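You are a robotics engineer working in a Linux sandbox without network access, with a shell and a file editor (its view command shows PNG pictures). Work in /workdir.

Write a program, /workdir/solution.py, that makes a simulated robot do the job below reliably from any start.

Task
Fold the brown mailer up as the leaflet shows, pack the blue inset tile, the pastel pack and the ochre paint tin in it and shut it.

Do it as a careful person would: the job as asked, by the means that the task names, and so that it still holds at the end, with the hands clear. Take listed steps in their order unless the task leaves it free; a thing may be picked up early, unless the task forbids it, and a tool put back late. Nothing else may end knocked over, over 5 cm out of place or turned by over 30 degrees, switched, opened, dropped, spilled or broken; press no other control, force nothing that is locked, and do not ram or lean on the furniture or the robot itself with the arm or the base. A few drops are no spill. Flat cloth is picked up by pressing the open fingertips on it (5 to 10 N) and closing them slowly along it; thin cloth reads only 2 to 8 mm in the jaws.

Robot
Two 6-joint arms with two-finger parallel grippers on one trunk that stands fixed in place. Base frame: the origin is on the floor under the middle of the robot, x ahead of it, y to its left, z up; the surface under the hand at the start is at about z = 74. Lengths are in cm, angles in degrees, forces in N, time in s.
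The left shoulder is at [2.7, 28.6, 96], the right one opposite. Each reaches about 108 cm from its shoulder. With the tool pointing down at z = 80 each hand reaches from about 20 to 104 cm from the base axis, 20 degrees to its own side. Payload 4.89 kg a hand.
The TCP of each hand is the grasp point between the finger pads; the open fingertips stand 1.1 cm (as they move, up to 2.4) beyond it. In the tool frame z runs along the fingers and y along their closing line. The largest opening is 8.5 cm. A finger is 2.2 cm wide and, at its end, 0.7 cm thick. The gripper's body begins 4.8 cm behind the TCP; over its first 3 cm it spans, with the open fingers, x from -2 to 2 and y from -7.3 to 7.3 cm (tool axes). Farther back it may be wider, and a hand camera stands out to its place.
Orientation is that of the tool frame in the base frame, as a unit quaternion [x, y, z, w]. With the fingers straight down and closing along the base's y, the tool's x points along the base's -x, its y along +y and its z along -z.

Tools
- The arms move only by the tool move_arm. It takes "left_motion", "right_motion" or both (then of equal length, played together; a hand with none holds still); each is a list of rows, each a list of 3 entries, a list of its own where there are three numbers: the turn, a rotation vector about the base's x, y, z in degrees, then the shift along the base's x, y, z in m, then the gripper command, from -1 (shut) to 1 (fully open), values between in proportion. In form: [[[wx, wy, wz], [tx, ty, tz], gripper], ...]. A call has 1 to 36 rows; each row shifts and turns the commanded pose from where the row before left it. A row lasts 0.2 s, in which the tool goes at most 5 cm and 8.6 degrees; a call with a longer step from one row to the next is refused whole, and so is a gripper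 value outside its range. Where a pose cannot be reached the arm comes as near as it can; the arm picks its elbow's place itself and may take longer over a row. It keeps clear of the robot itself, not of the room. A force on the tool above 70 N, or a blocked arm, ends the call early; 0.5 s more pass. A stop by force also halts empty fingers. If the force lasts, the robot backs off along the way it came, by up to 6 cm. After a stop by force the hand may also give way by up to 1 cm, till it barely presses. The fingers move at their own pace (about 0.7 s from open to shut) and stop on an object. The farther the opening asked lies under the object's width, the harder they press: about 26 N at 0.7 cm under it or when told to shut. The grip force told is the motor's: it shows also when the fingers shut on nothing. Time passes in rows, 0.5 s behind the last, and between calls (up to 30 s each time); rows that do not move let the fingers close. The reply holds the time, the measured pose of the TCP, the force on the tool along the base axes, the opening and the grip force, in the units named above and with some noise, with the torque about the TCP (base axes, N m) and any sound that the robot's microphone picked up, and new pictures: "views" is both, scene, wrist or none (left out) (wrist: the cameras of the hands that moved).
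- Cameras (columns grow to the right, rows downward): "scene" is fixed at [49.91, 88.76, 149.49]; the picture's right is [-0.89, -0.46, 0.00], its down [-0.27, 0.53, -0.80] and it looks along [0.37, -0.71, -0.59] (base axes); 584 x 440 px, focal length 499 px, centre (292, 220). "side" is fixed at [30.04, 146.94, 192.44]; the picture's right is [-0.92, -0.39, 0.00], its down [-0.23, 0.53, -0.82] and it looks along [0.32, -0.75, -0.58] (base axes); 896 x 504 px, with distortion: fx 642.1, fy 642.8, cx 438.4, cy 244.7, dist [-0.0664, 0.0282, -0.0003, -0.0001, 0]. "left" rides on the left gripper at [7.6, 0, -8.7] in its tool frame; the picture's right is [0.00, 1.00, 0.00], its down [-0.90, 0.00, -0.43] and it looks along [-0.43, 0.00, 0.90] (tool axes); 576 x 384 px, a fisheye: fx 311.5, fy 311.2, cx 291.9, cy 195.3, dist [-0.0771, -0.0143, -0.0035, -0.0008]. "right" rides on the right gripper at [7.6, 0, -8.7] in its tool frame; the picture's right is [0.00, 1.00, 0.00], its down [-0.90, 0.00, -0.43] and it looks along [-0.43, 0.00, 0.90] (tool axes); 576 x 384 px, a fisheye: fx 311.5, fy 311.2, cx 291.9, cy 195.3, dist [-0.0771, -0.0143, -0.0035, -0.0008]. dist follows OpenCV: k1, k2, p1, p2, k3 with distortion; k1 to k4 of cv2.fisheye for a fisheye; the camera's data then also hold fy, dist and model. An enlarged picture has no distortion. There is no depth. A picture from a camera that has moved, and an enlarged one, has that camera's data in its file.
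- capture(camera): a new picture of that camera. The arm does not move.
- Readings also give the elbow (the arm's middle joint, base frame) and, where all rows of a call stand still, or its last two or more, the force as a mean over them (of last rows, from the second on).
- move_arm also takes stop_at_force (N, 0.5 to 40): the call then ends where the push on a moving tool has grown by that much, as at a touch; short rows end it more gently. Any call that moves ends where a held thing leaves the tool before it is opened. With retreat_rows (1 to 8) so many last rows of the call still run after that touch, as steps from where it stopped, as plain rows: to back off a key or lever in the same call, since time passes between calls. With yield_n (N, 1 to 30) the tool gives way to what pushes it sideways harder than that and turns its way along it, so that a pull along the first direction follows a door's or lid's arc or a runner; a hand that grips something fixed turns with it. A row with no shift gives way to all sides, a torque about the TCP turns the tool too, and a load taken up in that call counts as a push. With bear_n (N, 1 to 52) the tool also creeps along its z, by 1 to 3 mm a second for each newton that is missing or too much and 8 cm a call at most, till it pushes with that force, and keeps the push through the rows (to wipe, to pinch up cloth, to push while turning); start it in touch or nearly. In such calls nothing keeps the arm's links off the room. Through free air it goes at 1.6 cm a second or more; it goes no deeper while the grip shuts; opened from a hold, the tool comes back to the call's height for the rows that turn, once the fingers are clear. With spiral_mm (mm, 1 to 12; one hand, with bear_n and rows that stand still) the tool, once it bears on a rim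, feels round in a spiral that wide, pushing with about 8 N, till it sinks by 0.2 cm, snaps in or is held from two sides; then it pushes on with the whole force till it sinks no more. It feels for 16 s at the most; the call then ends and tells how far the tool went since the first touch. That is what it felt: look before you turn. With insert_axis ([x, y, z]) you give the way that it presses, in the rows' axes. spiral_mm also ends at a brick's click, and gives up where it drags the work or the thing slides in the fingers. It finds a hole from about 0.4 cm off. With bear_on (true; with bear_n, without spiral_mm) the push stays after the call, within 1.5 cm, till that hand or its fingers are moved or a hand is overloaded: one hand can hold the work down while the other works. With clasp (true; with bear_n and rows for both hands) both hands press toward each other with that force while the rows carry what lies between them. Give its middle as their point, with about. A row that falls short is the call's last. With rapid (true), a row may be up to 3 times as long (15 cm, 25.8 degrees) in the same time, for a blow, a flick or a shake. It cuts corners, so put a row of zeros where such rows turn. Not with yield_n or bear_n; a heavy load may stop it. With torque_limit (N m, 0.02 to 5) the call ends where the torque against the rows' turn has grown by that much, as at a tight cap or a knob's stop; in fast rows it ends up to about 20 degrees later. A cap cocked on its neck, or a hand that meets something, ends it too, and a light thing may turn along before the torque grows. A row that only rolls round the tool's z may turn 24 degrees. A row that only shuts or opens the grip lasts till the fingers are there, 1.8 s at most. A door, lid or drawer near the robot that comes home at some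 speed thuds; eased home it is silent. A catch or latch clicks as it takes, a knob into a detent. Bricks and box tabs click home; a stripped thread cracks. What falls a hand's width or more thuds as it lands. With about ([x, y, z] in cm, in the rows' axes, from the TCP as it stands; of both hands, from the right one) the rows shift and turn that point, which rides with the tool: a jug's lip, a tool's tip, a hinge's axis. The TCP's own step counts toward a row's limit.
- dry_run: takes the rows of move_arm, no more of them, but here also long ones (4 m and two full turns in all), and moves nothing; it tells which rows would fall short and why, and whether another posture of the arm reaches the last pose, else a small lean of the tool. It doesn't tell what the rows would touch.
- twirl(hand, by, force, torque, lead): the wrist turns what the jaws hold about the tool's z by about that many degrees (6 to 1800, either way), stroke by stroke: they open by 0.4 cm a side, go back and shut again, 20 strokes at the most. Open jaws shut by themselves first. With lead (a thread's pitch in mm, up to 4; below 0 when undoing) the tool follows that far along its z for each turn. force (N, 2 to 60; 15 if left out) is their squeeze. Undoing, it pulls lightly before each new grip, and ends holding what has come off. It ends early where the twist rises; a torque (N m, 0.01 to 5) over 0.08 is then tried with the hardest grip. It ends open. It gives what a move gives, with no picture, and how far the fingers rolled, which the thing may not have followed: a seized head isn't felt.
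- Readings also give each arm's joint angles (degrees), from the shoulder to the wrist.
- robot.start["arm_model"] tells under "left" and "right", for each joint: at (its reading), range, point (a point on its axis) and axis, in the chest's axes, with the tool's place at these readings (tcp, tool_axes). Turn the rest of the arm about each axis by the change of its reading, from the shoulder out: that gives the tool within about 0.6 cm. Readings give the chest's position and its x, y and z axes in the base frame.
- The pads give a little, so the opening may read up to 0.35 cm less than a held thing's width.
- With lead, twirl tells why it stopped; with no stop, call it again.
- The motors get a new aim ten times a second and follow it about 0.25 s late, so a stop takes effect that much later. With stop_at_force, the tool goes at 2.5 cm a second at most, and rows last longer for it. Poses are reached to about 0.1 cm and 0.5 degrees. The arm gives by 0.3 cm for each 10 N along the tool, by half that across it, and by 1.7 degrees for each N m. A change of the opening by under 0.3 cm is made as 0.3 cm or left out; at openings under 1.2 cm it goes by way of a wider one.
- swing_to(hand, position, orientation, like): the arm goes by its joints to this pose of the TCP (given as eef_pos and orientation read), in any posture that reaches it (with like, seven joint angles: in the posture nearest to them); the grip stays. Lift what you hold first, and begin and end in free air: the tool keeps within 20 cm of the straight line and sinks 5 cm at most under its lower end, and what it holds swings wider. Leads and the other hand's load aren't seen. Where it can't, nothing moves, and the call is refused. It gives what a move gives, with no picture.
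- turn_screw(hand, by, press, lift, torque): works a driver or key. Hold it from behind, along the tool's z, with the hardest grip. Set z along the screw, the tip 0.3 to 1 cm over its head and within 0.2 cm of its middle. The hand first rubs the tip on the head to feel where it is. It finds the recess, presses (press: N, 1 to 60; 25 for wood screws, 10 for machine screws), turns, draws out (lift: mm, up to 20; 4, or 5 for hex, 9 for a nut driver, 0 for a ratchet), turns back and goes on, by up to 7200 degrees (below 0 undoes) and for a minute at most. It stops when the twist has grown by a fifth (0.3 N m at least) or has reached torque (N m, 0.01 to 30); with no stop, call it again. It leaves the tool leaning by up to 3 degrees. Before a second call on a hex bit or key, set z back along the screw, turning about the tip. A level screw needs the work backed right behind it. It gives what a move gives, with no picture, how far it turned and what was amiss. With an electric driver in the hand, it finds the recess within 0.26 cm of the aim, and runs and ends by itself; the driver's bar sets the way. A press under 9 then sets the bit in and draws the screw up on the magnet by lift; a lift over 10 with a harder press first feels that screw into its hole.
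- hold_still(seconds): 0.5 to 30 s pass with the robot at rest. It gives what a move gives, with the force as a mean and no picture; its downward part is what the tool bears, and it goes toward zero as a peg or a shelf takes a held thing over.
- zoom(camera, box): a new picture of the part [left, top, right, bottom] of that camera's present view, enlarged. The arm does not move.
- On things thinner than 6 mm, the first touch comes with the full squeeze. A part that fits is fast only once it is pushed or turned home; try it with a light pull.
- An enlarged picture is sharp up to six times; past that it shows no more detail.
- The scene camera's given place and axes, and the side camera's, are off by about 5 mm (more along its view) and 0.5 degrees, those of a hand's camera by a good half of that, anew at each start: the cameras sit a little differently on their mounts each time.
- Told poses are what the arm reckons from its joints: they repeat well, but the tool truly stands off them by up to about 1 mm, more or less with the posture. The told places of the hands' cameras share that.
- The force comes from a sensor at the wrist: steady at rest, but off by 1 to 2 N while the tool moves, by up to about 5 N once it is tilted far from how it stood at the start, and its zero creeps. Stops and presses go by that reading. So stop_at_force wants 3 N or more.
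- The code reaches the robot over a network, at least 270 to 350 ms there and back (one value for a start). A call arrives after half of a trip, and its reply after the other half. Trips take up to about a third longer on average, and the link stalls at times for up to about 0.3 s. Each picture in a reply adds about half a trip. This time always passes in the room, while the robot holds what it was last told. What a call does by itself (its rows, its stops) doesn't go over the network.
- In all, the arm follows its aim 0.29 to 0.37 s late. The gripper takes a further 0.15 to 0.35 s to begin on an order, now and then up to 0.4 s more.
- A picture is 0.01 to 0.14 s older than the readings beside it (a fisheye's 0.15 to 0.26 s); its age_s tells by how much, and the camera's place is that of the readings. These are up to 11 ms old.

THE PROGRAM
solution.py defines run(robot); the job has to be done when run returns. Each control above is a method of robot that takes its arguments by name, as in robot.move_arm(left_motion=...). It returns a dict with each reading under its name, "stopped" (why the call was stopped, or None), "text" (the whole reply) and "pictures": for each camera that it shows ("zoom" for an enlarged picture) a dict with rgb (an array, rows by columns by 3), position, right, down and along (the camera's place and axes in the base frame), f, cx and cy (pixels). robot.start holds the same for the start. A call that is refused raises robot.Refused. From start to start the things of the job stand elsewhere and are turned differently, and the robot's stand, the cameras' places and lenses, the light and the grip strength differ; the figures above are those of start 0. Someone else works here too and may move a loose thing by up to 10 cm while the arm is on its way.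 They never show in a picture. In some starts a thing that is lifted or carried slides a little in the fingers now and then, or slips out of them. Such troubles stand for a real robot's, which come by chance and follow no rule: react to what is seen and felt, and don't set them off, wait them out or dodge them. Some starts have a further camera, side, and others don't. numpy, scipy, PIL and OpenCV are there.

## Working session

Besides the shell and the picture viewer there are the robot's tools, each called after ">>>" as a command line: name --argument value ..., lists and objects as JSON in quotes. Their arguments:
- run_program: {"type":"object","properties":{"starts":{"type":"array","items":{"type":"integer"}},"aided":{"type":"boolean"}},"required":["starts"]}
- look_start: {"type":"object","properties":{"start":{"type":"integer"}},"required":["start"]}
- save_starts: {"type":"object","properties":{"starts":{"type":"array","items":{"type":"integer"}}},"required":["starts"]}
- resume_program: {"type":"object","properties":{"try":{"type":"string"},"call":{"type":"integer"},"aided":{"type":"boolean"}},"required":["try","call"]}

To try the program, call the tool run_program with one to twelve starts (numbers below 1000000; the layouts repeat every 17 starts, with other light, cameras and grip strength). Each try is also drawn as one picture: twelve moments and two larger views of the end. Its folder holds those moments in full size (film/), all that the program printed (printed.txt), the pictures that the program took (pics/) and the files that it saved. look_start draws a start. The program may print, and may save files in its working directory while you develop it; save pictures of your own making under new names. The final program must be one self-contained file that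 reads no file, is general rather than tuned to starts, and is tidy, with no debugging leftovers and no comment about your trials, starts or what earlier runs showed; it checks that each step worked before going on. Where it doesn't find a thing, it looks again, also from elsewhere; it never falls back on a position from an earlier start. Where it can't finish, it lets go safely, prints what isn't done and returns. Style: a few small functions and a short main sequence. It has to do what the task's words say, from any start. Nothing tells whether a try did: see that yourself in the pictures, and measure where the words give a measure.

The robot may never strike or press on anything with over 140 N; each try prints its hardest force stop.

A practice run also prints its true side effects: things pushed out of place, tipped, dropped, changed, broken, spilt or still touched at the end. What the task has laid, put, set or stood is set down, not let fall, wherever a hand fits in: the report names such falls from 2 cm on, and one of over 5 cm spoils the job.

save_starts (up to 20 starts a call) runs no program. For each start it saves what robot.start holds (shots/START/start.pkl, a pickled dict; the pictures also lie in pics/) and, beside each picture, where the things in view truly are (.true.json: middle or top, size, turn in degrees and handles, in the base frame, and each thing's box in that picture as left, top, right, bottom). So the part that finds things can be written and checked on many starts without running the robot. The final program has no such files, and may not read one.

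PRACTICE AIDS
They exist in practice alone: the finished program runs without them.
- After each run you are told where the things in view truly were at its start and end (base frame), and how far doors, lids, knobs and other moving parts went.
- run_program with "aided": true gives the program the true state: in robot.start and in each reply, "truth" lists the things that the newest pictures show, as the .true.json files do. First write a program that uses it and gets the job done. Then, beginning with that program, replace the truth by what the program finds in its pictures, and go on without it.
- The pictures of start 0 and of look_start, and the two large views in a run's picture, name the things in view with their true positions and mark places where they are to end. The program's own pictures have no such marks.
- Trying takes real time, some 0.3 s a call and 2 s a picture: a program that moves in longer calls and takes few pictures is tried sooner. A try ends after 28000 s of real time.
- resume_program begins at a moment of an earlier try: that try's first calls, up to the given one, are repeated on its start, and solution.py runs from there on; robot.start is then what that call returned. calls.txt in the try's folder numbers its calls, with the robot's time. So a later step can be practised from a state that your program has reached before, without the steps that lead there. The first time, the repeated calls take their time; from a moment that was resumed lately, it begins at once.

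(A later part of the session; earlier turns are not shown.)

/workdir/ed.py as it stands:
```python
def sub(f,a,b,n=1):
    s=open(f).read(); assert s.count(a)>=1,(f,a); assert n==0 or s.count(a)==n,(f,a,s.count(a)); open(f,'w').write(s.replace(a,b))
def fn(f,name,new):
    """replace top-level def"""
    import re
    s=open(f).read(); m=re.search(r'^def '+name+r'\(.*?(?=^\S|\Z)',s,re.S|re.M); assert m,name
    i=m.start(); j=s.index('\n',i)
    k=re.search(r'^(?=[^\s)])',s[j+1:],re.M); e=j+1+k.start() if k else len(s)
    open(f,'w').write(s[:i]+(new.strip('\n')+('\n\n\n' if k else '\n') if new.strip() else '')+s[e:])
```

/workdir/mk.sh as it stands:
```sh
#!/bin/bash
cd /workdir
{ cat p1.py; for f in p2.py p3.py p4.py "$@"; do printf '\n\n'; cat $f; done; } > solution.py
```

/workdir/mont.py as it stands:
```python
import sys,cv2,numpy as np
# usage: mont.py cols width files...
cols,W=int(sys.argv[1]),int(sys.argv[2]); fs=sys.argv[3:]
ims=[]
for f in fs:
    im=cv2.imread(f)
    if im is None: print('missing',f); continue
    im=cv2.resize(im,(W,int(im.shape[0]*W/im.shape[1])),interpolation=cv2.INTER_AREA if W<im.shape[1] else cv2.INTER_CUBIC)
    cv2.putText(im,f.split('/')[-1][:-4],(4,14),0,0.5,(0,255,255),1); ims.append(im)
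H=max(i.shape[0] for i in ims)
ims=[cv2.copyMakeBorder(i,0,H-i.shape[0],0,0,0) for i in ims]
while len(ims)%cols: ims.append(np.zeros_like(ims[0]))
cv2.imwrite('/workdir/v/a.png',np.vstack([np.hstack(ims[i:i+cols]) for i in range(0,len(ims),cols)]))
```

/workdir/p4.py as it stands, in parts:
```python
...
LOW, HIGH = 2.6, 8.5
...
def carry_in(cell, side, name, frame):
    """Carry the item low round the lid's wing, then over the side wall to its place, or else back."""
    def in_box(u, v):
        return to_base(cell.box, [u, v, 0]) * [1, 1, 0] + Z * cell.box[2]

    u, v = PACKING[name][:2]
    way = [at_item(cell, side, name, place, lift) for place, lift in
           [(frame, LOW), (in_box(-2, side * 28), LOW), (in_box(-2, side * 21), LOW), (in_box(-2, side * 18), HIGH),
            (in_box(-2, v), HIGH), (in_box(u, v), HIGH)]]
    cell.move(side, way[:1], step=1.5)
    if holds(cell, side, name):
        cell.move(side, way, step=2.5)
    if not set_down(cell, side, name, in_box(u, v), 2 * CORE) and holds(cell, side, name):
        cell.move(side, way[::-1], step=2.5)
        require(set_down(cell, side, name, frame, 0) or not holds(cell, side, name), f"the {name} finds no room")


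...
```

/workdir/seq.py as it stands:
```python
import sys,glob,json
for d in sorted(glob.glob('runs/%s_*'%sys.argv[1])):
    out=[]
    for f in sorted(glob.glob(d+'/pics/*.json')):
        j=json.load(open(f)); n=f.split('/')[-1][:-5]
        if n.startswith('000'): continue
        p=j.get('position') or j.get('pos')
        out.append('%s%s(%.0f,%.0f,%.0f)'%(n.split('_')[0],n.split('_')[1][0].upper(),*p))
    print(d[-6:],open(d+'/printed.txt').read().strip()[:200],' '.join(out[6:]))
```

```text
truly, at the end (base frame, cm): brown mailer middle [67.6, -5.0, 74.1], turned -91.0 degrees; blue inset tile middle [64.9, -2.0, 75.1], turned -90.0 degrees; brown mailer inside top [68.0, -5.0, 74.3], turned -91.0 degrees; pastel pack middle [67.9, -8.3, 75.1], turned -1.0 degrees; brown mailer right wall top middle [67.4, -15.0, 80.4], turned to 92.5 degrees (shut 90.0, open 0.0); brown mailer left wall top middle [67.7, 5.0, 80.5], turned to 85.8 degrees (shut 90.0, open 0.0); brown mailer right outer wall middle [67.4, -15.3, 77.3], turned to 89.6 degrees (shut 90.0, open 0.0); brown mailer right front ear middle [63.9, -14.9, 77.2], turned to 89.6 degrees (shut 90.0, open 0.0); brown mailer left outer wall middle [67.7, 5.4, 77.3], turned to 89.6 degrees (shut 90.0, open 0.0); brown mailer left front ear middle [64.2, 5.1, 77.2], turned to 89.6 degrees (shut 90.0, open 0.0); brown mailer right inner wall middle [67.4, -14.6, 77.3], turned to 86.9 degrees (shut 90.0, open 0.0); brown mailer right lid wing middle [67.5, -14.1, 78.0], turned to 92.7 degrees (shut 90.0, open 0.0); brown mailer left inner wall middle [67.7, 4.7, 77.4], turned to 93.5 degrees (shut 90.0, open 0.0); brown mailer left lid wing middle [67.7, 4.1, 78.0], turned to 92.9 degrees (shut 90.0, open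 0.0); brown mailer right back ear middle [71.0, -15.0, 77.2], turned to 89.6 degrees (shut 90.0, open 0.0); brown mailer left back ear middle [71.2, 5.0, 77.2], turned to 89.6 degrees (shut 90.0, open 0.0)
truly, parts that move: brown mailer right inner wall turns from 90 (shut) to 0 (open) degrees: 0 at the start, 0 to 108.4 on the way, 86.9 at the end; brown mailer right wall top turns from 90 (shut) to 0 (open) degrees: 0 at the start, -0.2 to 99.5 on the way, 92.5 at the end; brown mailer left front ear turns from 90 (shut) to 0 (open) degrees: -0 at the start, -9.6 to 166.2 on the way, 89.6 at the end; brown mailer right outer wall turns from 90 (shut) to 0 (open) degrees: 0 at the start, 0 to 90.4 on the way, 89.6 at the end; brown mailer right front ear turns from 90 (shut) to 0 (open) degrees: -0 at the start, -9.6 to 155.7 on the way, 89.6 at the end; brown mailer right back ear turns from 90 (shut) to 0 (open) degrees: 0 at the start, -48.5 to 150.1 on the way, 89.6 at the end; brown mailer left inner wall turns from 90 (shut) to 0 (open) degrees: 0 at the start, 0 to 109.7 on the way, 93.5 at the end; brown mailer left wall top turns from 90 (shut) to 0 (open) degrees: 0 at the start, -0.2 to 99.2 on the way, 85.8 at the end

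start 30117: the program ran to its end; ended at 718 s after 262 calls; force stops 0; side effects: none; picture: runs/048_start30117/film.png
truly, at the start (base frame, cm): brown mailer middle [69.8, -6.6, 74.1], turned -85.0 degrees; blue inset tile middle [67.7, 30.1, 74.8], turned -88.0 degrees; brown mailer inside top [70.2, -6.6, 74.3], turned -85.0 degrees; pastel pack middle [71.6, -40.9, 74.8], turned -16.0 degrees; ochre paint tin middle [91.8, -38.0, 74.8], turned -88.0 degrees; brown mailer left inner wall middle [67.9, 13.7, 74.1], turned to 0.0 degrees (shut 90.0, open 0.0); brown mailer left wall top middle [68.2, 10.3, 74.1], turned to 0.0 degrees (shut 90.0, open 0.0); brown mailer left outer wall middle [68.5, 6.8, 74.1], turned to 0.0 degrees (shut 90.0, open 0.0); brown mailer left front ear middle [59.2, 5.3, 74.1], turned to -0.0 degrees (shut 90.0, open 0.0); brown mailer right inner wall middle [71.6, -27.0, 74.1], turned to 0.0 degrees (shut 90.0, open 0.0); brown mailer right wall top middle [71.3, -23.6, 74.1], turned to 0.0 degrees (shut 90.0, open 0.0); brown mailer right front ear middle [61.5, -20.3, 74.1], turned to -0.0 degrees (shut 90.0, open 0.0); brown mailer left back ear middle [78.0, 7.0, 74.1], turned to 0.0 degrees (shut 90.0, open 0.0); brown mailer right outer wall middle [71.0, -20.1, 74.1], turned to 0.0 degrees (shut 90.0, open 0.0); brown mailer right back ear middle [80.3, -18.6, 74.1], turned to 0.0 degrees (shut 90.0, open 0.0); brown mailer left lid wing middle [87.7, 6.6, 74.1], turned to 0.0 degrees (shut 90.0, open 0.0)
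truly, at the end (base frame, cm): brown mailer middle [67.3, -4.5, 74.1], turned -90.0 degrees; blue inset tile middle [64.8, -1.5, 75.1], turned -89.0 degrees; pastel pack middle [67.6, -7.8, 75.1], turned 0.0 degrees; ochre paint tin middle [70.1, -1.2, 75.1], turned -95.0 degrees; brown mailer right wall top middle [67.3, -14.5, 80.4], turned to 92.2 degrees (shut 90.0, open 0.0); brown mailer left wall top middle [67.3, 5.5, 80.5], turned to 89.8 degrees (shut 90.0, open 0.0); brown mailer right outer wall middle [67.3, -14.8, 77.3], turned to 89.6 degrees (shut 90.0, open 0.0); brown mailer right front ear middle [63.7, -14.5, 77.2], turned to 89.6 degrees (shut 90.0, open 0.0); brown mailer left outer wall middle [67.3, 5.9, 77.3], turned to 89.6 degrees (shut 90.0, open 0.0); brown mailer right inner wall middle [67.3, -14.1, 77.3], turned to 87.2 degrees (shut 90.0, open 0.0); brown mailer right lid wing middle [67.3, -13.6, 78.0], turned to 93.1 degrees (shut 90.0, open 0.0); brown mailer left inner wall middle [67.3, 5.2, 77.4], turned to 89.5 degrees (shut 90.0, open 0.0); brown mailer left lid wing middle [67.3, 4.6, 78.0], turned to 94.0 degrees (shut 90.0, open 0.0); brown mailer right back ear middle [70.8, -14.5, 77.1], turned to 89.6 degrees (shut 90.0, open 0.0); brown mailer left back ear middle [70.8, 5.5, 77.1], turned to 89.6 degrees (shut 90.0, open 0.0); brown mailer lid middle [67.4, -4.5, 80.3], turned to 90.3 degrees (shut 90.0, open 0.0)
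truly, parts that move: brown mailer left inner wall turns from 90 (shut) to 0 (open) degrees: 0 at the start, 0 to 109.1 on the way, 89.5 at the end; brown mailer left wall top turns from 90 (shut) to 0 (open) degrees: 0 at the start, -0.1 to 99.4 on the way, 89.8 at the end; brown mailer left outer wall turns from 90 (shut) to 0 (open) degrees: 0 at the start, 0 to 90.4 on the way, 89.6 at the end; brown mailer left front ear turns from 90 (shut) to 0 (open) degrees: -0 at the start, -5.8 to 158.3 on the way, 89.6 at the end; brown mailer right inner wall turns from 90 (shut) to 0 (open) degrees: 0 at the start, 0 to 109.4 on the way, 87.2 at the end; brown mailer right wall top turns from 90 (shut) to 0 (open) degrees: 0 at the start, -0.2 to 99 on the way, 92.2 at the end; brown mailer right front ear turns from 90 (shut) to 0 (open) degrees: -0 at the start, -5.8 to 159.5 on the way, 89.6 at the end; brown mailer left back ear turns from 90 (shut) to 0 (open) degrees: 0 at the start, -27.1 to 147.7 on the way, 89.6 at the end

start 41200: the program ran to its end; ended at 823 s after 325 calls; force stops 0; side effects: none; picture: runs/048_start41200/film.png
truly, at the start (base frame, cm): brown mailer middle [70.1, -1.7, 74.1], turned -106.0 degrees; blue inset tile middle [64.7, 31.7, 74.8], turned -99.0 degrees; brown mailer inside top [70.5, -1.8, 74.3], turned -106.0 degrees; pastel pack middle [69.8, -35.2, 74.8], turned -17.0 degrees; ochre paint tin middle [79.4, -31.6, 74.8], turned -100.0 degrees; brown mailer left inner wall middle [75.7, 17.9, 74.1], turned to 0.0 degrees (shut 90.0, open 0.0); brown mailer left wall top middle [74.8, 14.6, 74.1], turned to 0.0 degrees (shut 90.0, open 0.0); brown mailer left front ear middle [64.6, 13.3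, 74.1], turned to -0.0 degrees (shut 90.0, open 0.0); brown mailer left outer wall middle [73.8, 11.3, 74.1], turned to 0.0 degrees (shut 90.0, open 0.0); brown mailer left back ear middle [82.7, 8.1, 74.1], turned to 0.0 degrees (shut 90.0, open 0.0); brown mailer right inner wall middle [64.4, -21.3, 74.1], turned to 0.0 degrees (shut 90.0, open 0.0); brown mailer right wall top middle [65.4, -18.0, 74.1], turned to 0.0 degrees (shut 90.0, open 0.0); brown mailer right outer wall middle [66.3, -14.7, 74.1], turned to 0.0 degrees (shut 90.0, open 0.0); brown mailer right back ear middle [75.6, -16.7, 74.1], turned to 0.0 degrees (shut 90.0, open 0.0); brown mailer front wall middle [60.9, 0.9, 74.1], turned to 0.0 degrees (shut 90.0, open 0.0); brown mailer right front ear middle [57.5, -11.4, 74.1], turned to -0.0 degrees (shut 90.0, open 0.0)
truly, at the end (base frame, cm): brown mailer middle [67.5, -4.6, 74.1], turned -90.0 degrees; blue inset tile middle [64.8, -1.6, 75.1], turned -90.0 degrees; brown mailer inside top [67.9, -4.6, 74.3], turned -90.0 degrees; pastel pack middle [67.9, -7.8, 75.1], turned 0.0 degrees; ochre paint tin middle [70.6, -1.6, 75.1], turned -142.0 degrees; brown mailer right wall top middle [67.4, -14.6, 80.4], turned to 92.1 degrees (shut 90.0, open 0.0); brown mailer left wall top middle [67.5, 5.4, 80.5], turned to 88.5 degrees (shut 90.0, open 0.0); brown mailer right outer wall middle [67.4, -14.9, 77.3], turned to 89.6 degrees (shut 90.0, open 0.0); brown mailer right front ear middle [63.9, -14.6, 77.2], turned to 89.6 degrees (shut 90.0, open 0.0); brown mailer left outer wall middle [67.5, 5.8, 77.3], turned to 89.6 degrees (shut 90.0, open 0.0); brown mailer left front ear middle [63.9, 5.4, 77.2], turned to 89.6 degrees (shut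 90.0, open 0.0); brown mailer right inner wall middle [67.4, -14.2, 77.3], turned to 87.2 degrees (shut 90.0, open 0.0); brown mailer right lid wing middle [67.4, -13.6, 78.0], turned to 93.4 degrees (shut 90.0, open 0.0); brown mailer left inner wall middle [67.5, 5.1, 77.4], turned to 90.9 degrees (shut 90.0, open 0.0); brown mailer left lid wing middle [67.5, 4.5, 78.0], turned to 92.9 degrees (shut 90.0, open 0.0); brown mailer right back ear middle [70.9, -14.6, 77.1], turned to 89.6 degrees (shut 90.0, open 0.0)
truly, parts that move: brown mailer left inner wall turns from 90 (shut) to 0 (open) degrees: 0 at the start, 0 to 109.5 on the way, 90.9 at the end; brown mailer left wall top turns from 90 (shut) to 0 (open) degrees: 0 at the start, -0.2 to 99.2 on the way, 88.5 at the end; brown mailer left front ear turns from 90 (shut) to 0 (open) degrees: -0 at the start, -11.9 to 165.3 on the way, 89.6 at the end; brown mailer left outer wall turns from 90 (shut) to 0 (open) degrees: 0 at the start, 0 to 90.4 on the way, 89.6 at the end; brown mailer left back ear turns from 90 (shut) to 0 (open) degrees: 0 at the start, -25.1 to 145.6 on the way, 89.6 at the end; brown mailer right inner wall turns from 90 (shut) to 0 (open) degrees: 0 at the start, 0 to 108.6 on the way, 87.2 at the end; brown mailer right wall top turns from 90 (shut) to 0 (open) degrees: 0 at the start, -0.1 to 99.5 on the way, 92.1 at the end; brown mailer right outer wall turns from 90 (shut) to 0 (open) degrees: 0 at the start, 0 to 90.4 on the way, 89.6 at the end

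start 41201: the program ran to its end; ended at 714 s after 265 calls; force stops 0; side effects: none; picture: runs/048_start41201/film.png
truly, at the start (base frame, cm): brown mailer middle [69.8, -6.6, 74.1], turned -85.0 degrees; blue inset tile middle [67.7, 30.1, 74.8], turned -88.0 degrees; brown mailer inside top [70.2, -6.6, 74.3], turned -85.0 degrees; pastel pack middle [71.6, -40.9, 74.8], turned -16.0 degrees; ochre paint tin middle [91.8, -38.0, 74.8], turned -88.0 degrees; brown mailer left front ear middle [59.2, 5.3, 74.1], turned to -0.0 degrees (shut 90.0, open 0.0); brown mailer left inner wall middle [67.9, 13.7, 74.1], turned to 0.0 degrees (shut 90.0, open 0.0); brown mailer left wall top middle [68.2, 10.3, 74.1], turned to 0.0 degrees (shut 90.0, open 0.0); brown mailer left outer wall middle [68.5, 6.8, 74.1], turned to 0.0 degrees (shut 90.0, open 0.0); brown mailer front wall middle [60.3, -7.5, 74.1], turned to 0.0 degrees (shut 90.0, open 0.0); brown mailer left back ear middle [78.0, 7.0, 74.1], turned to 0.0 degrees (shut 90.0, open 0.0); brown mailer right front ear middle [61.5, -20.3, 74.1], turned to -0.0 degrees (shut 90.0, open 0.0); brown mailer right inner wall middle [71.6, -27.0, 74.1], turned to 0.0 degrees (shut 90.0, open 0.0); brown mailer back wall middle [79.3, -5.8, 74.1], turned to -0.0 degrees (shut 90.0, open 0.0); brown mailer right wall top middle [71.3, -23.6, 74.1], turned to 0.0 degrees (shut 90.0, open 0.0); brown mailer right outer wall middle [71.0, -20.1, 74.1], turned to 0.0 degrees (shut 90.0, open 0.0)
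truly, at the end (base frame, cm): brown mailer middle [67.3, -4.4, 74.1], turned -90.0 degrees; blue inset tile middle [64.8, -1.2, 75.1], turned -90.0 degrees; brown mailer inside top [67.7, -4.4, 74.3], turned -90.0 degrees; pastel pack middle [67.8, -7.6, 75.1], turned 0.0 degrees; ochre paint tin middle [70.2, -1.3, 75.1], turned -99.0 degrees; brown mailer right wall top middle [67.3, -14.4, 80.5], turned to 87.6 degrees (shut 90.0, open 0.0); brown mailer left wall top middle [67.3, 5.7, 80.5], turned to 85.2 degrees (shut 90.0, open 0.0); brown mailer right outer wall middle [67.3, -14.7, 77.3], turned to 89.6 degrees (shut 90.0, open 0.0); brown mailer right front ear middle [63.8, -14.4, 77.2], turned to 89.6 degrees (shut 90.0, open 0.0); brown mailer left outer wall middle [67.3, 6.0, 77.3], turned to 89.6 degrees (shut 90.0, open 0.0); brown mailer right inner wall middle [67.3, -14.0, 77.4], turned to 91.8 degrees (shut 90.0, open 0.0); brown mailer right lid wing middle [67.3, -13.4, 78.0], turned to 93.1 degrees (shut 90.0, open 0.0); brown mailer left front ear middle [63.7, 5.6, 77.2], turned to 89.7 degrees (shut 90.0, open 0.0); brown mailer left inner wall middle [67.3, 5.3, 77.4], turned to 94.1 degrees (shut 90.0, open 0.0); brown mailer right back ear middle [70.8, -14.4, 77.1], turned to 89.6 degrees (shut 90.0, open 0.0); brown mailer left lid wing middle [67.3, 4.6, 78.0], turned to 95.4 degrees (shut 90.0, open 0.0)
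truly, parts that move: brown mailer left front ear turns from 90 (shut) to 0 (open) degrees: -0 at the start, -5.4 to 158.2 on the way, 89.7 at the end; brown mailer left inner wall turns from 90 (shut) to 0 (open) degrees: 0 at the start, 0 to 109.2 on the way, 94.1 at the end; brown mailer left wall top turns from 90 (shut) to 0 (open) degrees: 0 at the start, -0.1 to 99.1 on the way, 85.2 at the end; brown mailer left outer wall turns from 90 (shut) to 0 (open) degrees: 0 at the start, 0 to 90.4 on the way, 89.6 at the end; brown mailer front wall turns from 90 (shut) to 0 (open) degrees: 0 at the start, 0 to 137.4 on the way, 89.4 at the end; brown mailer left back ear turns from 90 (shut) to 0 (open) degrees: 0 at the start, -25.9 to 147.2 on the way, 89.6 at the end; brown mailer right front ear turns from 90 (shut) to 0 (open) degrees: -0 at the start, -5.4 to 158.8 on the way, 89.6 at the end; brown mailer right inner wall turns from 90 (shut) to 0 (open) degrees: 0 at the start, 0 to 109.2 on the way, 91.8 at the end

start 41202: the program ran to its end; ended at 750 s after 274 calls; force stops 0; side effects: none; picture: runs/048_start41202/film.png
truly, at the start (base frame, cm): brown mailer middle [72.3, -4.6, 74.1], turned -86.0 degrees; blue inset tile middle [83.7, 33.7, 74.8], turned -73.0 degrees; brown mailer inside top [72.7, -4.5, 74.3], turned -86.0 degrees; pastel pack middle [74.2, -35.4, 74.8], turned 19.0 degrees; ochre paint tin middle [85.8, -34.0, 74.8], turned -63.0 degrees; brown mailer right inner wall middle [73.7, -24.9, 74.1], turned to 0.0 degrees (shut 90.0, open 0.0); brown mailer right wall top middle [73.5, -21.5, 74.1], turned to 0.0 degrees (shut 90.0, open 0.0); brown mailer left inner wall middle [70.9, 15.8,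 74.1], turned to 0.0 degrees (shut 90.0, open 0.0); brown mailer left wall top middle [71.2, 12.4, 74.1], turned to 0.0 degrees (shut 90.0, open 0.0); brown mailer right front ear middle [63.8, -18.0, 74.1], turned to -0.0 degrees (shut 90.0, open 0.0); brown mailer right outer wall middle [73.2, -18.0, 74.1], turned to 0.0 degrees (shut 90.0, open 0.0); brown mailer left outer wall middle [71.4, 8.9, 74.1], turned to 0.0 degrees (shut 90.0, open 0.0); brown mailer left front ear middle [62.0, 7.6, 74.1], turned to -0.0 degrees (shut 90.0, open 0.0); brown mailer right back ear middle [82.6, -16.8, 74.1], turned to 0.0 degrees (shut 90.0, open 0.0); brown mailer left back ear middle [80.9, 8.9, 74.1], turned to 0.0 degrees (shut 90.0, open 0.0); brown mailer front wall middle [62.8, -5.2, 74.1], turned to 0.0 degrees (shut 90.0, open 0.0)
truly, at the end (base frame, cm): brown mailer middle [67.4, -4.6, 74.1], turned -90.0 degrees; blue inset tile middle [64.7, -1.3, 75.1], turned -89.0 degrees; brown mailer inside top [67.8, -4.6, 74.3], turned -90.0 degrees; pastel pack middle [67.9, -7.9, 75.1], turned 0.0 degrees; ochre paint tin middle [70.3, -1.7, 75.1], turned -76.0 degrees; brown mailer right wall top middle [67.4, -14.6, 80.5], turned to 89.8 degrees (shut 90.0, open 0.0); brown mailer left wall top middle [67.3, 5.4, 80.5], turned to 88.1 degrees (shut 90.0, open 0.0); brown mailer right outer wall middle [67.5, -15.0, 77.3], turned to 89.6 degrees (shut 90.0, open 0.0); brown mailer right front ear middle [63.9, -14.6, 77.2], turned to 89.6 degrees (shut 90.0, open 0.0); brown mailer left outer wall middle [67.3, 5.8, 77.3], turned to 89.6 degrees (shut 90.0, open 0.0); brown mailer left front ear middle [63.7, 5.4, 77.2], turned to 89.6 degrees (shut 90.0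, open 0.0); brown mailer right inner wall middle [67.4, -14.2, 77.4], turned to 89.5 degrees (shut 90.0, open 0.0); brown mailer right lid wing middle [67.4, -13.6, 78.0], turned to 94.0 degrees (shut 90.0, open 0.0); brown mailer left inner wall middle [67.3, 5.0, 77.4], turned to 91.2 degrees (shut 90.0, open 0.0); brown mailer left lid wing middle [67.3, 4.5, 78.0], turned to 93.0 degrees (shut 90.0, open 0.0); brown mailer right back ear middle [71.0, -14.6, 77.1], turned to 89.6 degrees (shut 90.0, open 0.0)
truly, parts that move: brown mailer right inner wall turns from 90 (shut) to 0 (open) degrees: 0 at the start, 0 to 109.4 on the way, 89.5 at the end; brown mailer right wall top turns from 90 (shut) to 0 (open) degrees: 0 at the start, -0.2 to 99.3 on the way, 89.8 at the end; brown mailer left inner wall turns from 90 (shut) to 0 (open) degrees: 0 at the start, 0 to 109.1 on the way, 91.2 at the end; brown mailer left wall top turns from 90 (shut) to 0 (open) degrees: 0 at the start, -0.2 to 99.2 on the way, 88.1 at the end; brown mailer right front ear turns from 90 (shut) to 0 (open) degrees: -0 at the start, -6.9 to 161.7 on the way, 89.6 at the end; brown mailer right outer wall turns from 90 (shut) to 0 (open) degrees: 0 at the start, 0 to 90.4 on the way, 89.6 at the end; brown mailer left outer wall turns from 90 (shut) to 0 (open) degrees: 0 at the start, 0 to 90.4 on the way, 89.6 at the end; brown mailer left front ear turns from 90 (shut) to 0 (open) degrees: -0 at the start, -6.9 to 158.3 on the way, 89.6 at the end

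start 41203: the program ran to its end; ended at 833 s after 317 calls; force stops 0; side effects: none; picture: runs/048_start41203/film.png
truly, at the start (base frame, cm): brown mailer middle [71.8, -5.8, 74.1], turned -67.0 degrees; blue inset tile middle [71.3, 36.5, 74.8], turned -48.0 degrees; brown mailer inside top [72.1, -5.7, 74.3], turned -67.0 degrees; pastel pack middle [73.9, -34.0, 74.8], turned -18.0 degrees; ochre paint tin middle [94.9, -19.9, 74.8], turned -124.0 degrees; brown mailer left inner wall middle [63.8, 13.0, 74.1], turned to 0.0 degrees (shut 90.0, open 0.0); brown mailer left wall top middle [65.1, 9.8, 74.1], turned to 0.0 degrees (shut 90.0, open 0.0); brown mailer left outer wall middle [66.5, 6.6, 74.1], turned to 0.0 degrees (shut 90.0, open 0.0); brown mailer left back ear middle [75.4, 9.7, 74.1], turned to 0.0 degrees (shut 90.0, open 0.0); brown mailer left front ear middle [58.1, 2.3, 74.1], turned to -0.0 degrees (shut 90.0, open 0.0); brown mailer right front ear middle [68.1, -21.4, 74.1], turned to -0.0 degrees (shut 90.0, open 0.0); brown mailer left lid wing middle [84.8, 12.3, 74.1], turned to 0.0 degrees (shut 90.0, open 0.0); brown mailer front wall middle [63.0, -9.6, 74.1], turned to 0.0 degrees (shut 90.0, open 0.0); brown mailer right inner wall middle [79.7, -24.6, 74.1], turned to 0.0 degrees (shut 90.0, open 0.0); brown mailer right wall top middle [78.4, -21.5, 74.1], turned to 0.0 degrees (shut 90.0, open 0.0); brown mailer back wall middle [80.6, -2.1, 74.1], turned to -0.0 degrees (shut 90.0, open 0.0)
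truly, at the end (base frame, cm): brown mailer middle [67.8, -4.5, 74.1], turned -89.0 degrees; blue inset tile middle [65.2, -1.6, 75.1], turned 1.0 degrees; pastel pack middle [68.2, -8.0, 75.1], turned 1.0 degrees; ochre paint tin middle [70.7, -1.6, 75.1], turned -145.0 degrees; brown mailer right wall top middle [68.0, -14.5, 80.4], turned to 91.4 degrees (shut 90.0, open 0.0); brown mailer left wall top middle [67.6, 5.6, 80.5], turned to 88.0 degrees (shut 90.0, open 0.0); brown mailer right outer wall middle [68.1, -14.8, 77.3], turned to 89.6 degrees (shut 90.0, open 0.0); brown mailer right front ear middle [64.5, -14.5, 77.2], turned to 89.6 degrees (shut 90.0, open 0.0); brown mailer left outer wall middle [67.6, 5.9, 77.3], turned to 89.6 degrees (shut 90.0, open 0.0); brown mailer right inner wall middle [68.0, -14.1, 77.3], turned to 88.0 degrees (shut 90.0, open 0.0); brown mailer left front ear middle [64.1, 5.5, 77.2], turned to 89.6 degrees (shut 90.0, open 0.0); brown mailer right lid wing middle [68.0, -13.5, 78.0], turned to 92.9 degrees (shut 90.0, open 0.0); brown mailer left inner wall middle [67.6, 5.2, 77.4], turned to 91.3 degrees (shut 90.0, open 0.0); brown mailer left lid wing middle [67.6, 4.6, 78.0], turned to 93.1 degrees (shut 90.0, open 0.0); brown mailer right back ear middle [71.5, -14.4, 77.1], turned to 89.6 degrees (shut 90.0, open 0.0); brown mailer left back ear middle [71.1, 5.6, 77.1], turned to 89.6 degrees (shut 90.0, open 0.0)
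truly, parts that move: brown mailer left inner wall turns from 90 (shut) to 0 (open) degrees: 0 at the start, 0 to 109.6 on the way, 91.3 at the end; brown mailer left wall top turns from 90 (shut) to 0 (open) degrees: 0 at the start, -0.2 to 99.5 on the way, 88 at the end; brown mailer left outer wall turns from 90 (shut) to 0 (open) degrees: 0 at the start, 0 to 90.4 on the way, 89.6 at the end; brown mailer left back ear turns from 90 (shut) to 0 (open) degrees: 0 at the start, -26.8 to 148.9 on the way, 89.6 at the end; brown mailer left front ear turns from 90 (shut) to 0 (open) degrees: -0 at the start, -4.6 to 157.5 on the way, 89.6 at the end; brown mailer right front ear turns from 90 (shut) to 0 (open) degrees: -0 at the start, -4.6 to 159.6 on the way, 89.6 at the end; brown mailer left lid wing turns from 90 (shut) to 0 (open) degrees: 0 at the start, -29.9 to 157.2 on the way, 93.1 at the end; brown mailer front wall turns from 90 (shut) to 0 (open) degrees: 0 at the start, 0 to 137 on the way, 89.4 at the end

start 41204: the program ran to its end; ended at 754 s after 288 calls; force stops 0; side effects: none; picture: runs/048_start41204/film.png
truly, at the start (base frame, cm): brown mailer middle [71.9, -5.0, 74.1], turned -67.0 degrees; blue inset tile middle [75.2, 29.1, 74.8], turned -71.0 degrees; brown mailer inside top [72.2, -4.8, 74.3], turned -67.0 degrees; pastel pack middle [74.9, -43.3, 74.8], turned 18.0 degrees; ochre paint tin middle [86.3, -39.0, 74.8], turned -103.0 degrees; brown mailer left inner wall middle [63.9, 13.8, 74.1], turned to 0.0 degrees (shut 90.0, open 0.0); brown mailer left wall top middle [65.3, 10.7, 74.1], turned to 0.0 degrees (shut 90.0, open 0.0); brown mailer left front ear middle [58.2, 3.2, 74.1], turned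 to -0.0 degrees (shut 90.0, open 0.0); brown mailer left outer wall middle [66.6, 7.5, 74.1], turned to 0.0 degrees (shut 90.0, open 0.0); brown mailer left back ear middle [75.5, 10.5, 74.1], turned to 0.0 degrees (shut 90.0, open 0.0); brown mailer front wall middle [63.1, -8.7, 74.1], turned to 0.0 degrees (shut 90.0, open 0.0); brown mailer right front ear middle [68.2, -20.5, 74.1], turned to -0.0 degrees (shut 90.0, open 0.0); brown mailer left lid wing middle [84.9, 13.1, 74.1], turned to 0.0 degrees (shut 90.0, open 0.0); brown mailer back wall middle [80.7, -1.3, 74.1], turned to -0.0 degrees (shut 90.0, open 0.0); brown mailer right inner wall middle [79.8, -23.8, 74.1], turned to 0.0 degrees (shut 90.0, open 0.0); brown mailer right wall top middle [78.5, -20.6, 74.1], turned to 0.0 degrees (shut 90.0, open 0.0)
truly, at the end (base frame, cm): brown mailer middle [67.7, -4.2, 74.1], turned -89.0 degrees; blue inset tile middle [65.1, -1.2, 75.1], turned -88.0 degrees; brown mailer inside top [68.1, -4.2, 74.3], turned -89.0 degrees; ochre paint tin middle [70.6, -1.3, 75.1], turned -113.0 degrees; brown mailer right wall top middle [68.0, -14.2, 80.4], turned to 90.5 degrees (shut 90.0, open 0.0); brown mailer left wall top middle [67.5, 5.8, 80.5], turned to 88.0 degrees (shut 90.0, open 0.0); brown mailer right outer wall middle [68.0, -14.6, 77.3], turned to 89.6 degrees (shut 90.0, open 0.0); brown mailer left outer wall middle [67.5, 6.1, 77.3], turned to 89.6 degrees (shut 90.0, open 0.0); brown mailer right inner wall middle [68.0, -13.9, 77.3], turned to 88.8 degrees (shut 90.0, open 0.0); brown mailer left front ear middle [63.9, 5.7, 77.2], turned to 89.6 degrees (shut 90.0, open 0.0); brown mailer right lid wing middle [67.9, -13.3, 78.0], turned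 to 93.5 degrees (shut 90.0, open 0.0); brown mailer left inner wall middle [67.5, 5.4, 77.4], turned to 91.3 degrees (shut 90.0, open 0.0); brown mailer left lid wing middle [67.5, 4.8, 78.0], turned to 93.1 degrees (shut 90.0, open 0.0); brown mailer right back ear middle [71.5, -14.1, 77.1], turned to 89.6 degrees (shut 90.0, open 0.0); brown mailer left back ear middle [71.0, 5.9, 77.1], turned to 89.6 degrees (shut 90.0, open 0.0); brown mailer lid middle [67.8, -4.2, 80.3], turned to 90.3 degrees (shut 90.0, open 0.0)
truly, parts that move: brown mailer left inner wall turns from 90 (shut) to 0 (open) degrees: 0 at the start, 0 to 108.7 on the way, 91.3 at the end; brown mailer left wall top turns from 90 (shut) to 0 (open) degrees: 0 at the start, -0.2 to 99.5 on the way, 88 at the end; brown mailer left front ear turns from 90 (shut) to 0 (open) degrees: -0 at the start, -6 to 157.1 on the way, 89.6 at the end; brown mailer left outer wall turns from 90 (shut) to 0 (open) degrees: 0 at the start, 0 to 90.4 on the way, 89.6 at the end; brown mailer left back ear turns from 90 (shut) to 0 (open) degrees: 0 at the start, -27.3 to 151.5 on the way, 89.6 at the end; brown mailer front wall turns from 90 (shut) to 0 (open) degrees: 0 at the start, 0 to 137.7 on the way, 89.4 at the end; brown mailer right front ear turns from 90 (shut) to 0 (open) degrees: -0 at the start, -6 to 157.5 on the way, 89.6 at the end; brown mailer left lid wing turns from 90 (shut) to 0 (open) degrees: 0 at the start, -28.9 to 157.3 on the way, 93.1 at the end
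```

```bash
cd /workdir
python3 seq.py 048 | sed 's/ [0-9]*[LR](6[56],-\?22,11[23])//g'; cat > ends.py <<'E'
import glob,cv2,sys,numpy as np
ims=[]
for d in sorted(glob.glob('runs/%s_*'%sys.argv[1])):
    fs=sorted(glob.glob(d+'/pics/*.png'))
    a=cv2.imread(fs[-1])[50:260,160:440]; b=cv2.imread(fs[-2])[70:270,148:428]
    im=np.vstack([b,a]); cv2.putText(im,d.split('start')[1],(4,14),0,0.5,(0,255,255),1); ims.append(im)
while len(ims)%6: ims.append(ims[0]*0)
cv2.imwrite('v/a.png',np.vstack([np.hstack(ims[i:i+6]) for i in range(0,len(ims),6)]))
E
python3 ends.py 048
```

```text
t30111  013R(64,-30,95) 015R(65,-30,87) 156L(59,17,100) 234R(64,-39,92) 236R(67,-39,85) 249R(59,-6,107) 252L(64,40,96) 254L(65,40,88) 256L(63,34,88) 269L(59,-2,106) 272R(58,-43,95) 275R(60,-43,87) 287R(59,-6,106) 359L(65,20,95)
t30112  013R(71,-28,92) 015R(74,-27,85) 028R(59,-28,95) 030R(60,-29,87) 043L(82,31,96) 046L(82,31,88) 156L(59,17,100) 233R(71,-39,92) 235R(74,-38,85) 237R(69,-44,85) 250R(59,-6,106) 253L(81,40,96) 255L(81,40,88) 268L(59,-2,106) 272R(58,-35,95) 274R(60,-36,87) 287R(59,-6,106) 358L(64,20,95)
t30113  013R(80,-22,92) 015R(83,-22,85) 028R(64,-29,95) 030R(65,-29,87) 033R(60,-28,87) 035R(58,-27,87) 156L(59,17,100) 232R(70,-43,92) 234R(73,-43,84) 247R(59,-6,106) 250L(73,30,96) 252L(73,30,88) 265L(59,-2,106) 268R(60,-40,95) 271R(61,-41,87) 283R(59,-6,107) 355L(64,21,95)
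t30114  013R(79,-34,92) 015R(82,-33,85) 028R(63,-36,95) 030R(65,-36,87) 161L(60,17,100) 238R(70,-47,92) 240R(73,-46,85) 253R(59,-6,107) 256L(69,28,96) 258L(69,28,88) 271L(60,-2,107) 274R(63,-42,95) 276R(64,-42,87) 289R(60,-6,107) 361L(66,21,95)
t30115  013R(69,-37,92) 015R(72,-36,85) 059R(64,-39,95) 061R(66,-39,87) 178L(60,17,100) 255R(70,-48,92) 257R(74,-48,85) 270R(60,-6,107) 273L(77,26,96) 275L(77,26,88) 288L(59,-2,107) 291R(65,-42,95) 294R(66,-42,87) 306R(59,-6,107) 377L(65,20,95)
t30116  013R(59,-32,95) 015R(60,-32,87) 028L(57,33,96) 030L(57,33,88) 142L(59,17,100) 219R(65,-36,92) 222R(68,-35,85) 235R(59,-6,106) 238L(60,39,96) 240L(61,38,88) 253L(59,-3,106) 256R(59,-38,95) 258R(60,-38,87) 271R(59,-6,107) 343L(64,20,95)
t30117  106L(59,17,100) 184R(77,-40,92) 186R(80,-40,84) 200R(59,-6,106) 203L(60,30,96) 205L(60,30,88) 218L(59,-2,107) 221R(61,-38,95) 223R(62,-38,87) 236R(59,-6,107) 308L(64,20,95)
t41200  013R(65,-36,92) 015R(68,-35,85) 028R(59,-32,95) 030R(60,-32,87) 043L(57,33,96) 046L(57,33,88) 157L(59,17,100) 233R(67,-35,92) 235R(70,-34,84) 246R(59,-6,107) 249R(49,-35,92) 251R(52,-35,85) 264R(59,-6,107) 267L(60,39,96) 269L(61,38,88) 282L(59,-2,107) 285R(59,-38,95) 288R(60,-38,87) 290R(61,-43,87) 292R(61,-48,87) 305R(59,-6,107) 376L(64,20,95)
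t41201  105L(59,17,100) 187R(77,-39,92) 189R(80,-40,85) 202R(59,-6,107) 205L(60,30,96) 207L(60,30,88) 221L(59,-2,106) 224R(61,-38,95) 226R(62,-38,87) 239R(59,-6,107) 311L(64,20,95)
t41202  013R(64,-39,95) 016R(65,-38,87) 120L(58,17,100) 197R(71,-36,92) 199R(74,-35,84) 213R(59,-7,106) 216L(77,32,96) 218L(77,32,88) 231L(59,-3,107) 234R(64,-45,95) 236R(65,-44,87) 249R(59,-7,106) 321L(64,20,95)
t41203  013R(80,-22,92) 015R(83,-22,85) 028R(63,-31,95) 030R(65,-31,87) 151L(59,17,100) 227R(71,-45,92) 229R(73,-44,84) 240R(59,-6,107) 243R(51,-32,92) 245R(54,-31,85) 258R(59,-7,107) 261L(66,42,96) 263L(66,42,88) 277L(59,-3,106) 280R(64,-43,95) 282R(65,-43,87) 295R(59,-6,107) 366L(64,20,95)
t41204  132L(59,17,100) 209R(71,-42,92) 211R(74,-42,84) 224R(59,-6,106) 227L(68,27,96) 229L(68,27,88) 231L(60,29,88) 244L(59,-2,107) 248R(64,-47,95) 250R(66,-46,87) 263R(59,-6,107) 334L(64,20,95)
```

View /workdir/v/a.png

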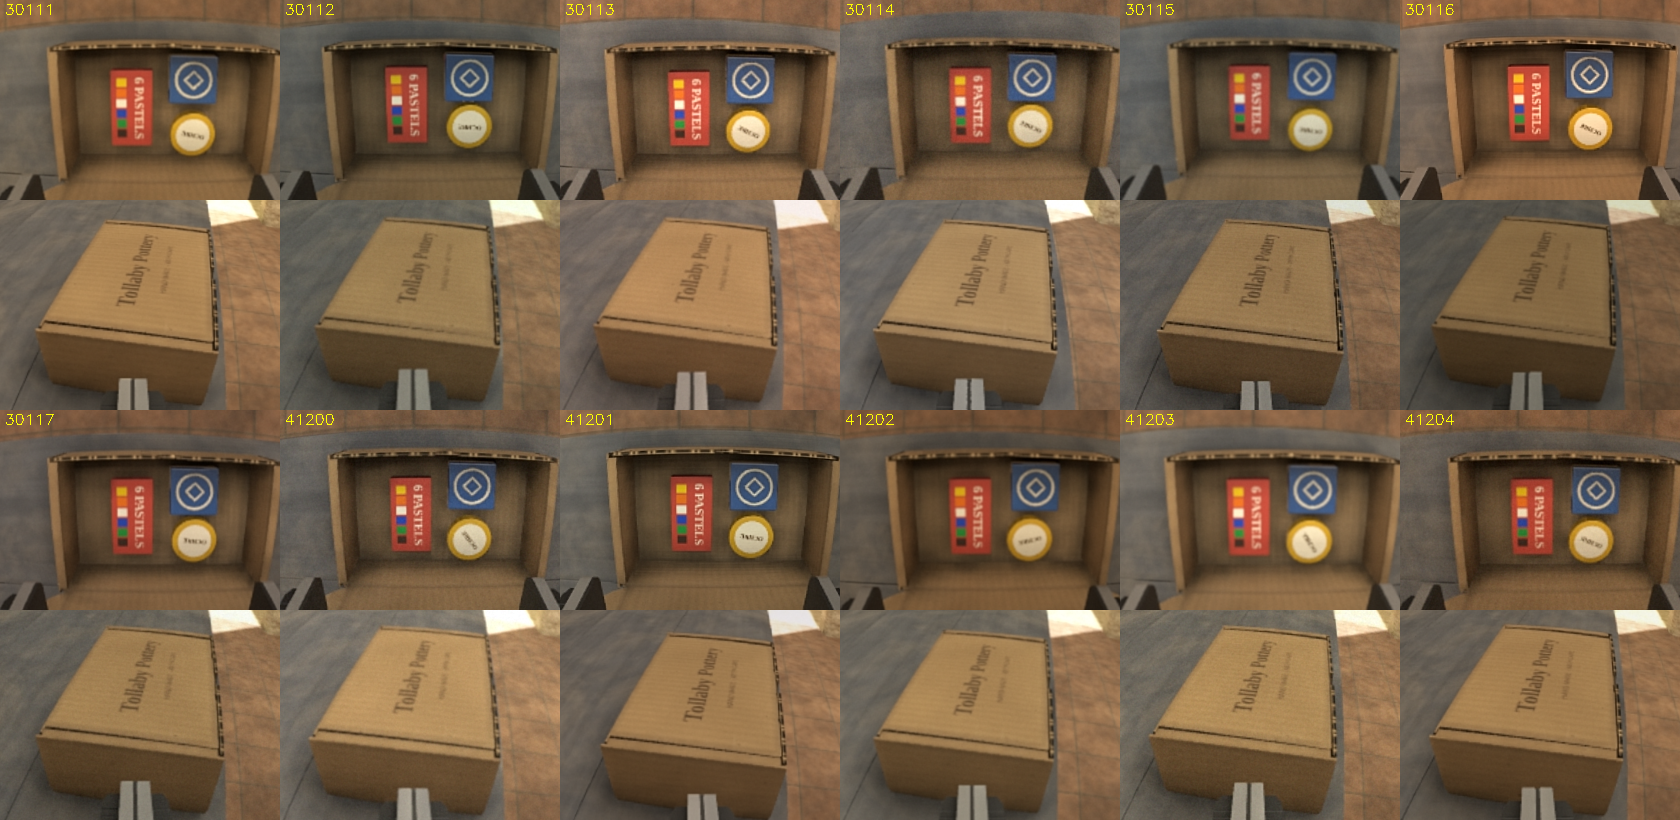

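```bash
cd /workdir && R=runs/048_start; python3 mont.py 4 400 ${R}41200/pics/235_right.png ${R}41200/pics/246_right.png ${R}41203/pics/229_right.png ${R}41203/pics/240_right.png ${R}41200/pics/285_right.png ${R}41200/pics/288_right.png ${R}41200/pics/290_right.png ${R}41200/pics/292_right.png ${R}30113/pics/028_right.png ${R}30113/pics/030_right.png ${R}30113/pics/033_right.png ${R}30113/pics/035_right.png
for s in 41200 41203; do echo "== $s"; python3 - $s <<'E'
import sys
L=[l.split() for l in open(f'/workdir/runs/048_start{sys.argv[1]}/calls.txt')]
print(' '.join('%s:%s%s'%(l[0],l[1],{'move_arm':'','capture':'C','hold_still':'H'}[l[3]]) for l in L[184:222]))
E
done
```

```text
== 41200
185:445.1 186:447.0H 187:448.3 188:450.5 189:452.1 190:454.8 191:456.6 192:456.9C 193:458.7 194:459.1C 195:461.1 196:463.0 197:465.4 198:466.6 199:468.0 200:471.1 201:475.1 202:477.9 203:479.9 204:480.2C 205:483.8 206:485.5 207:485.9C 208:487.7 209:488.0C 210:490.0 211:492.0 212:494.4 213:495.6 214:497.0 215:502.4 216:507.1 217:508.6 218:510.6 219:513.4 220:515.5 221:515.9C 222:518.9
== 41203
185:459.4 186:462.3 187:464.3 188:464.7C 189:466.4 190:466.8C 191:468.9 192:471.0 193:473.6 194:474.9 195:476.4 196:480.4 197:483.9 198:486.8 199:488.9 200:489.3C 201:492.3 202:494.2 203:494.5C 204:496.4 205:496.8C 206:498.9 207:501.0 208:503.4 209:504.7 210:506.1 211:511.5 212:516.0 213:517.7 214:519.8 215:522.7 216:524.8 217:525.1C 218:528.1 219:530.4 220:530.7C 221:532.7 222:533.1C
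```

View /workdir/v/a.png

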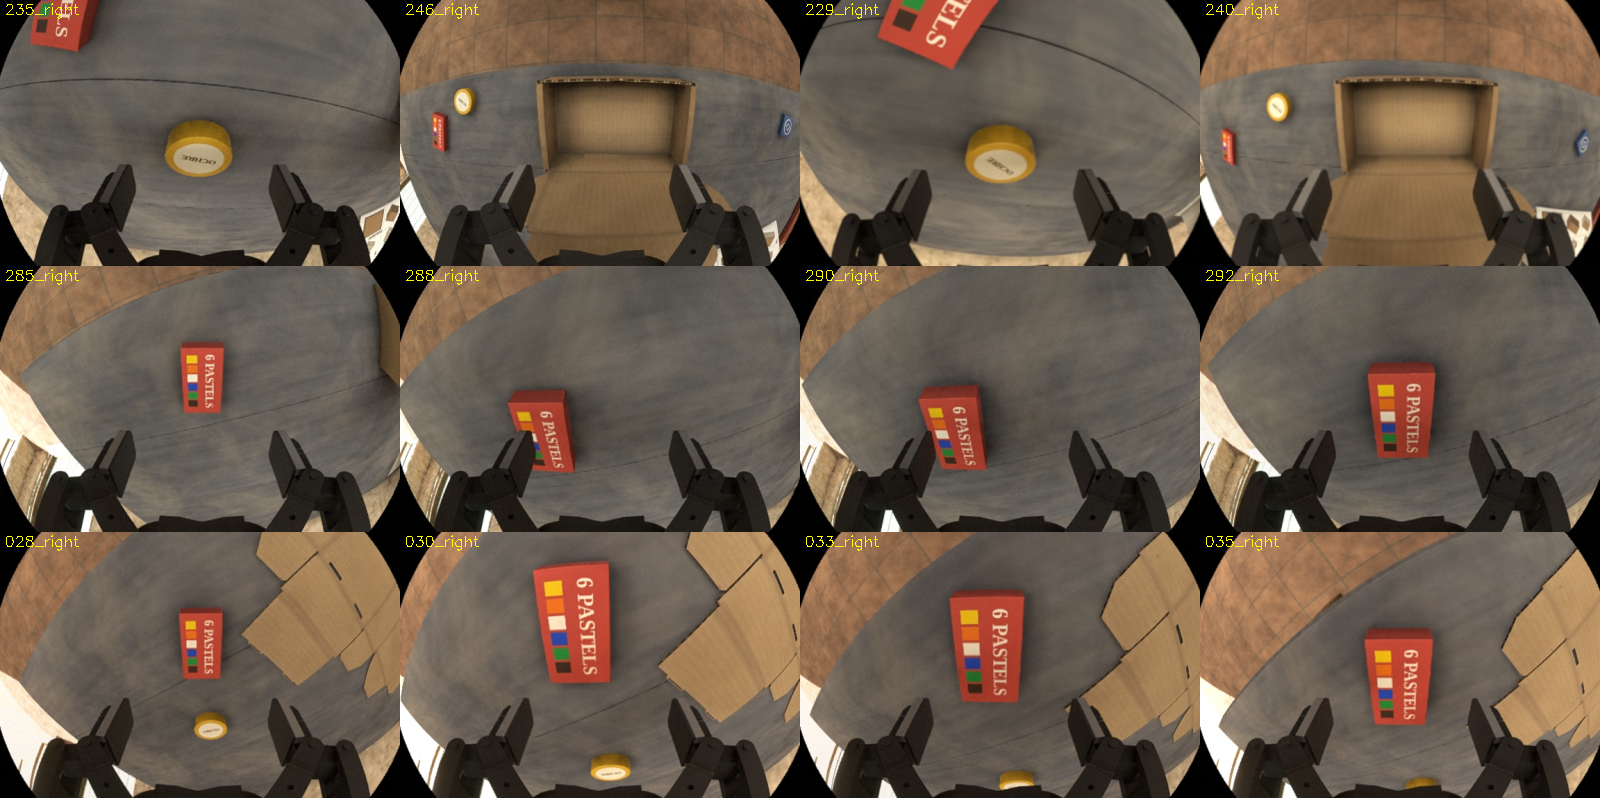

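```bash
cd /workdir && python3 - <<'E'
from ed import sub
sub('p4.py','''           [(frame, LOW), (in_box(-2, side * 28), LOW), (in_box(-2, side * 21), LOW), (in_box(-2, side * 18), HIGH),
            (in_box(-2, v), HIGH), (in_box(u, v), HIGH)]]''','''           [(frame, LOW), (in_box(3, side * 28), LOW), (in_box(0, side * 21), LOW), (in_box(0, side * 18), HIGH),
            (in_box(0, v), HIGH), (in_box(u, v), HIGH)]]''')
E
./mk.sh && python3 -m py_compile solution.py && diff solution.py old/good_048.py; cp solution.py old/good_049.py
```

```text
868,869c868,869
<            [(frame, LOW), (in_box(3, side * 28), LOW), (in_box(0, side * 21), LOW), (in_box(0, side * 18), HIGH),
<             (in_box(0, v), HIGH), (in_box(u, v), HIGH)]]
---
>            [(frame, LOW), (in_box(-2, side * 28), LOW), (in_box(-2, side * 21), LOW), (in_box(-2, side * 18), HIGH),
>             (in_box(-2, v), HIGH), (in_box(u, v), HIGH)]]
```

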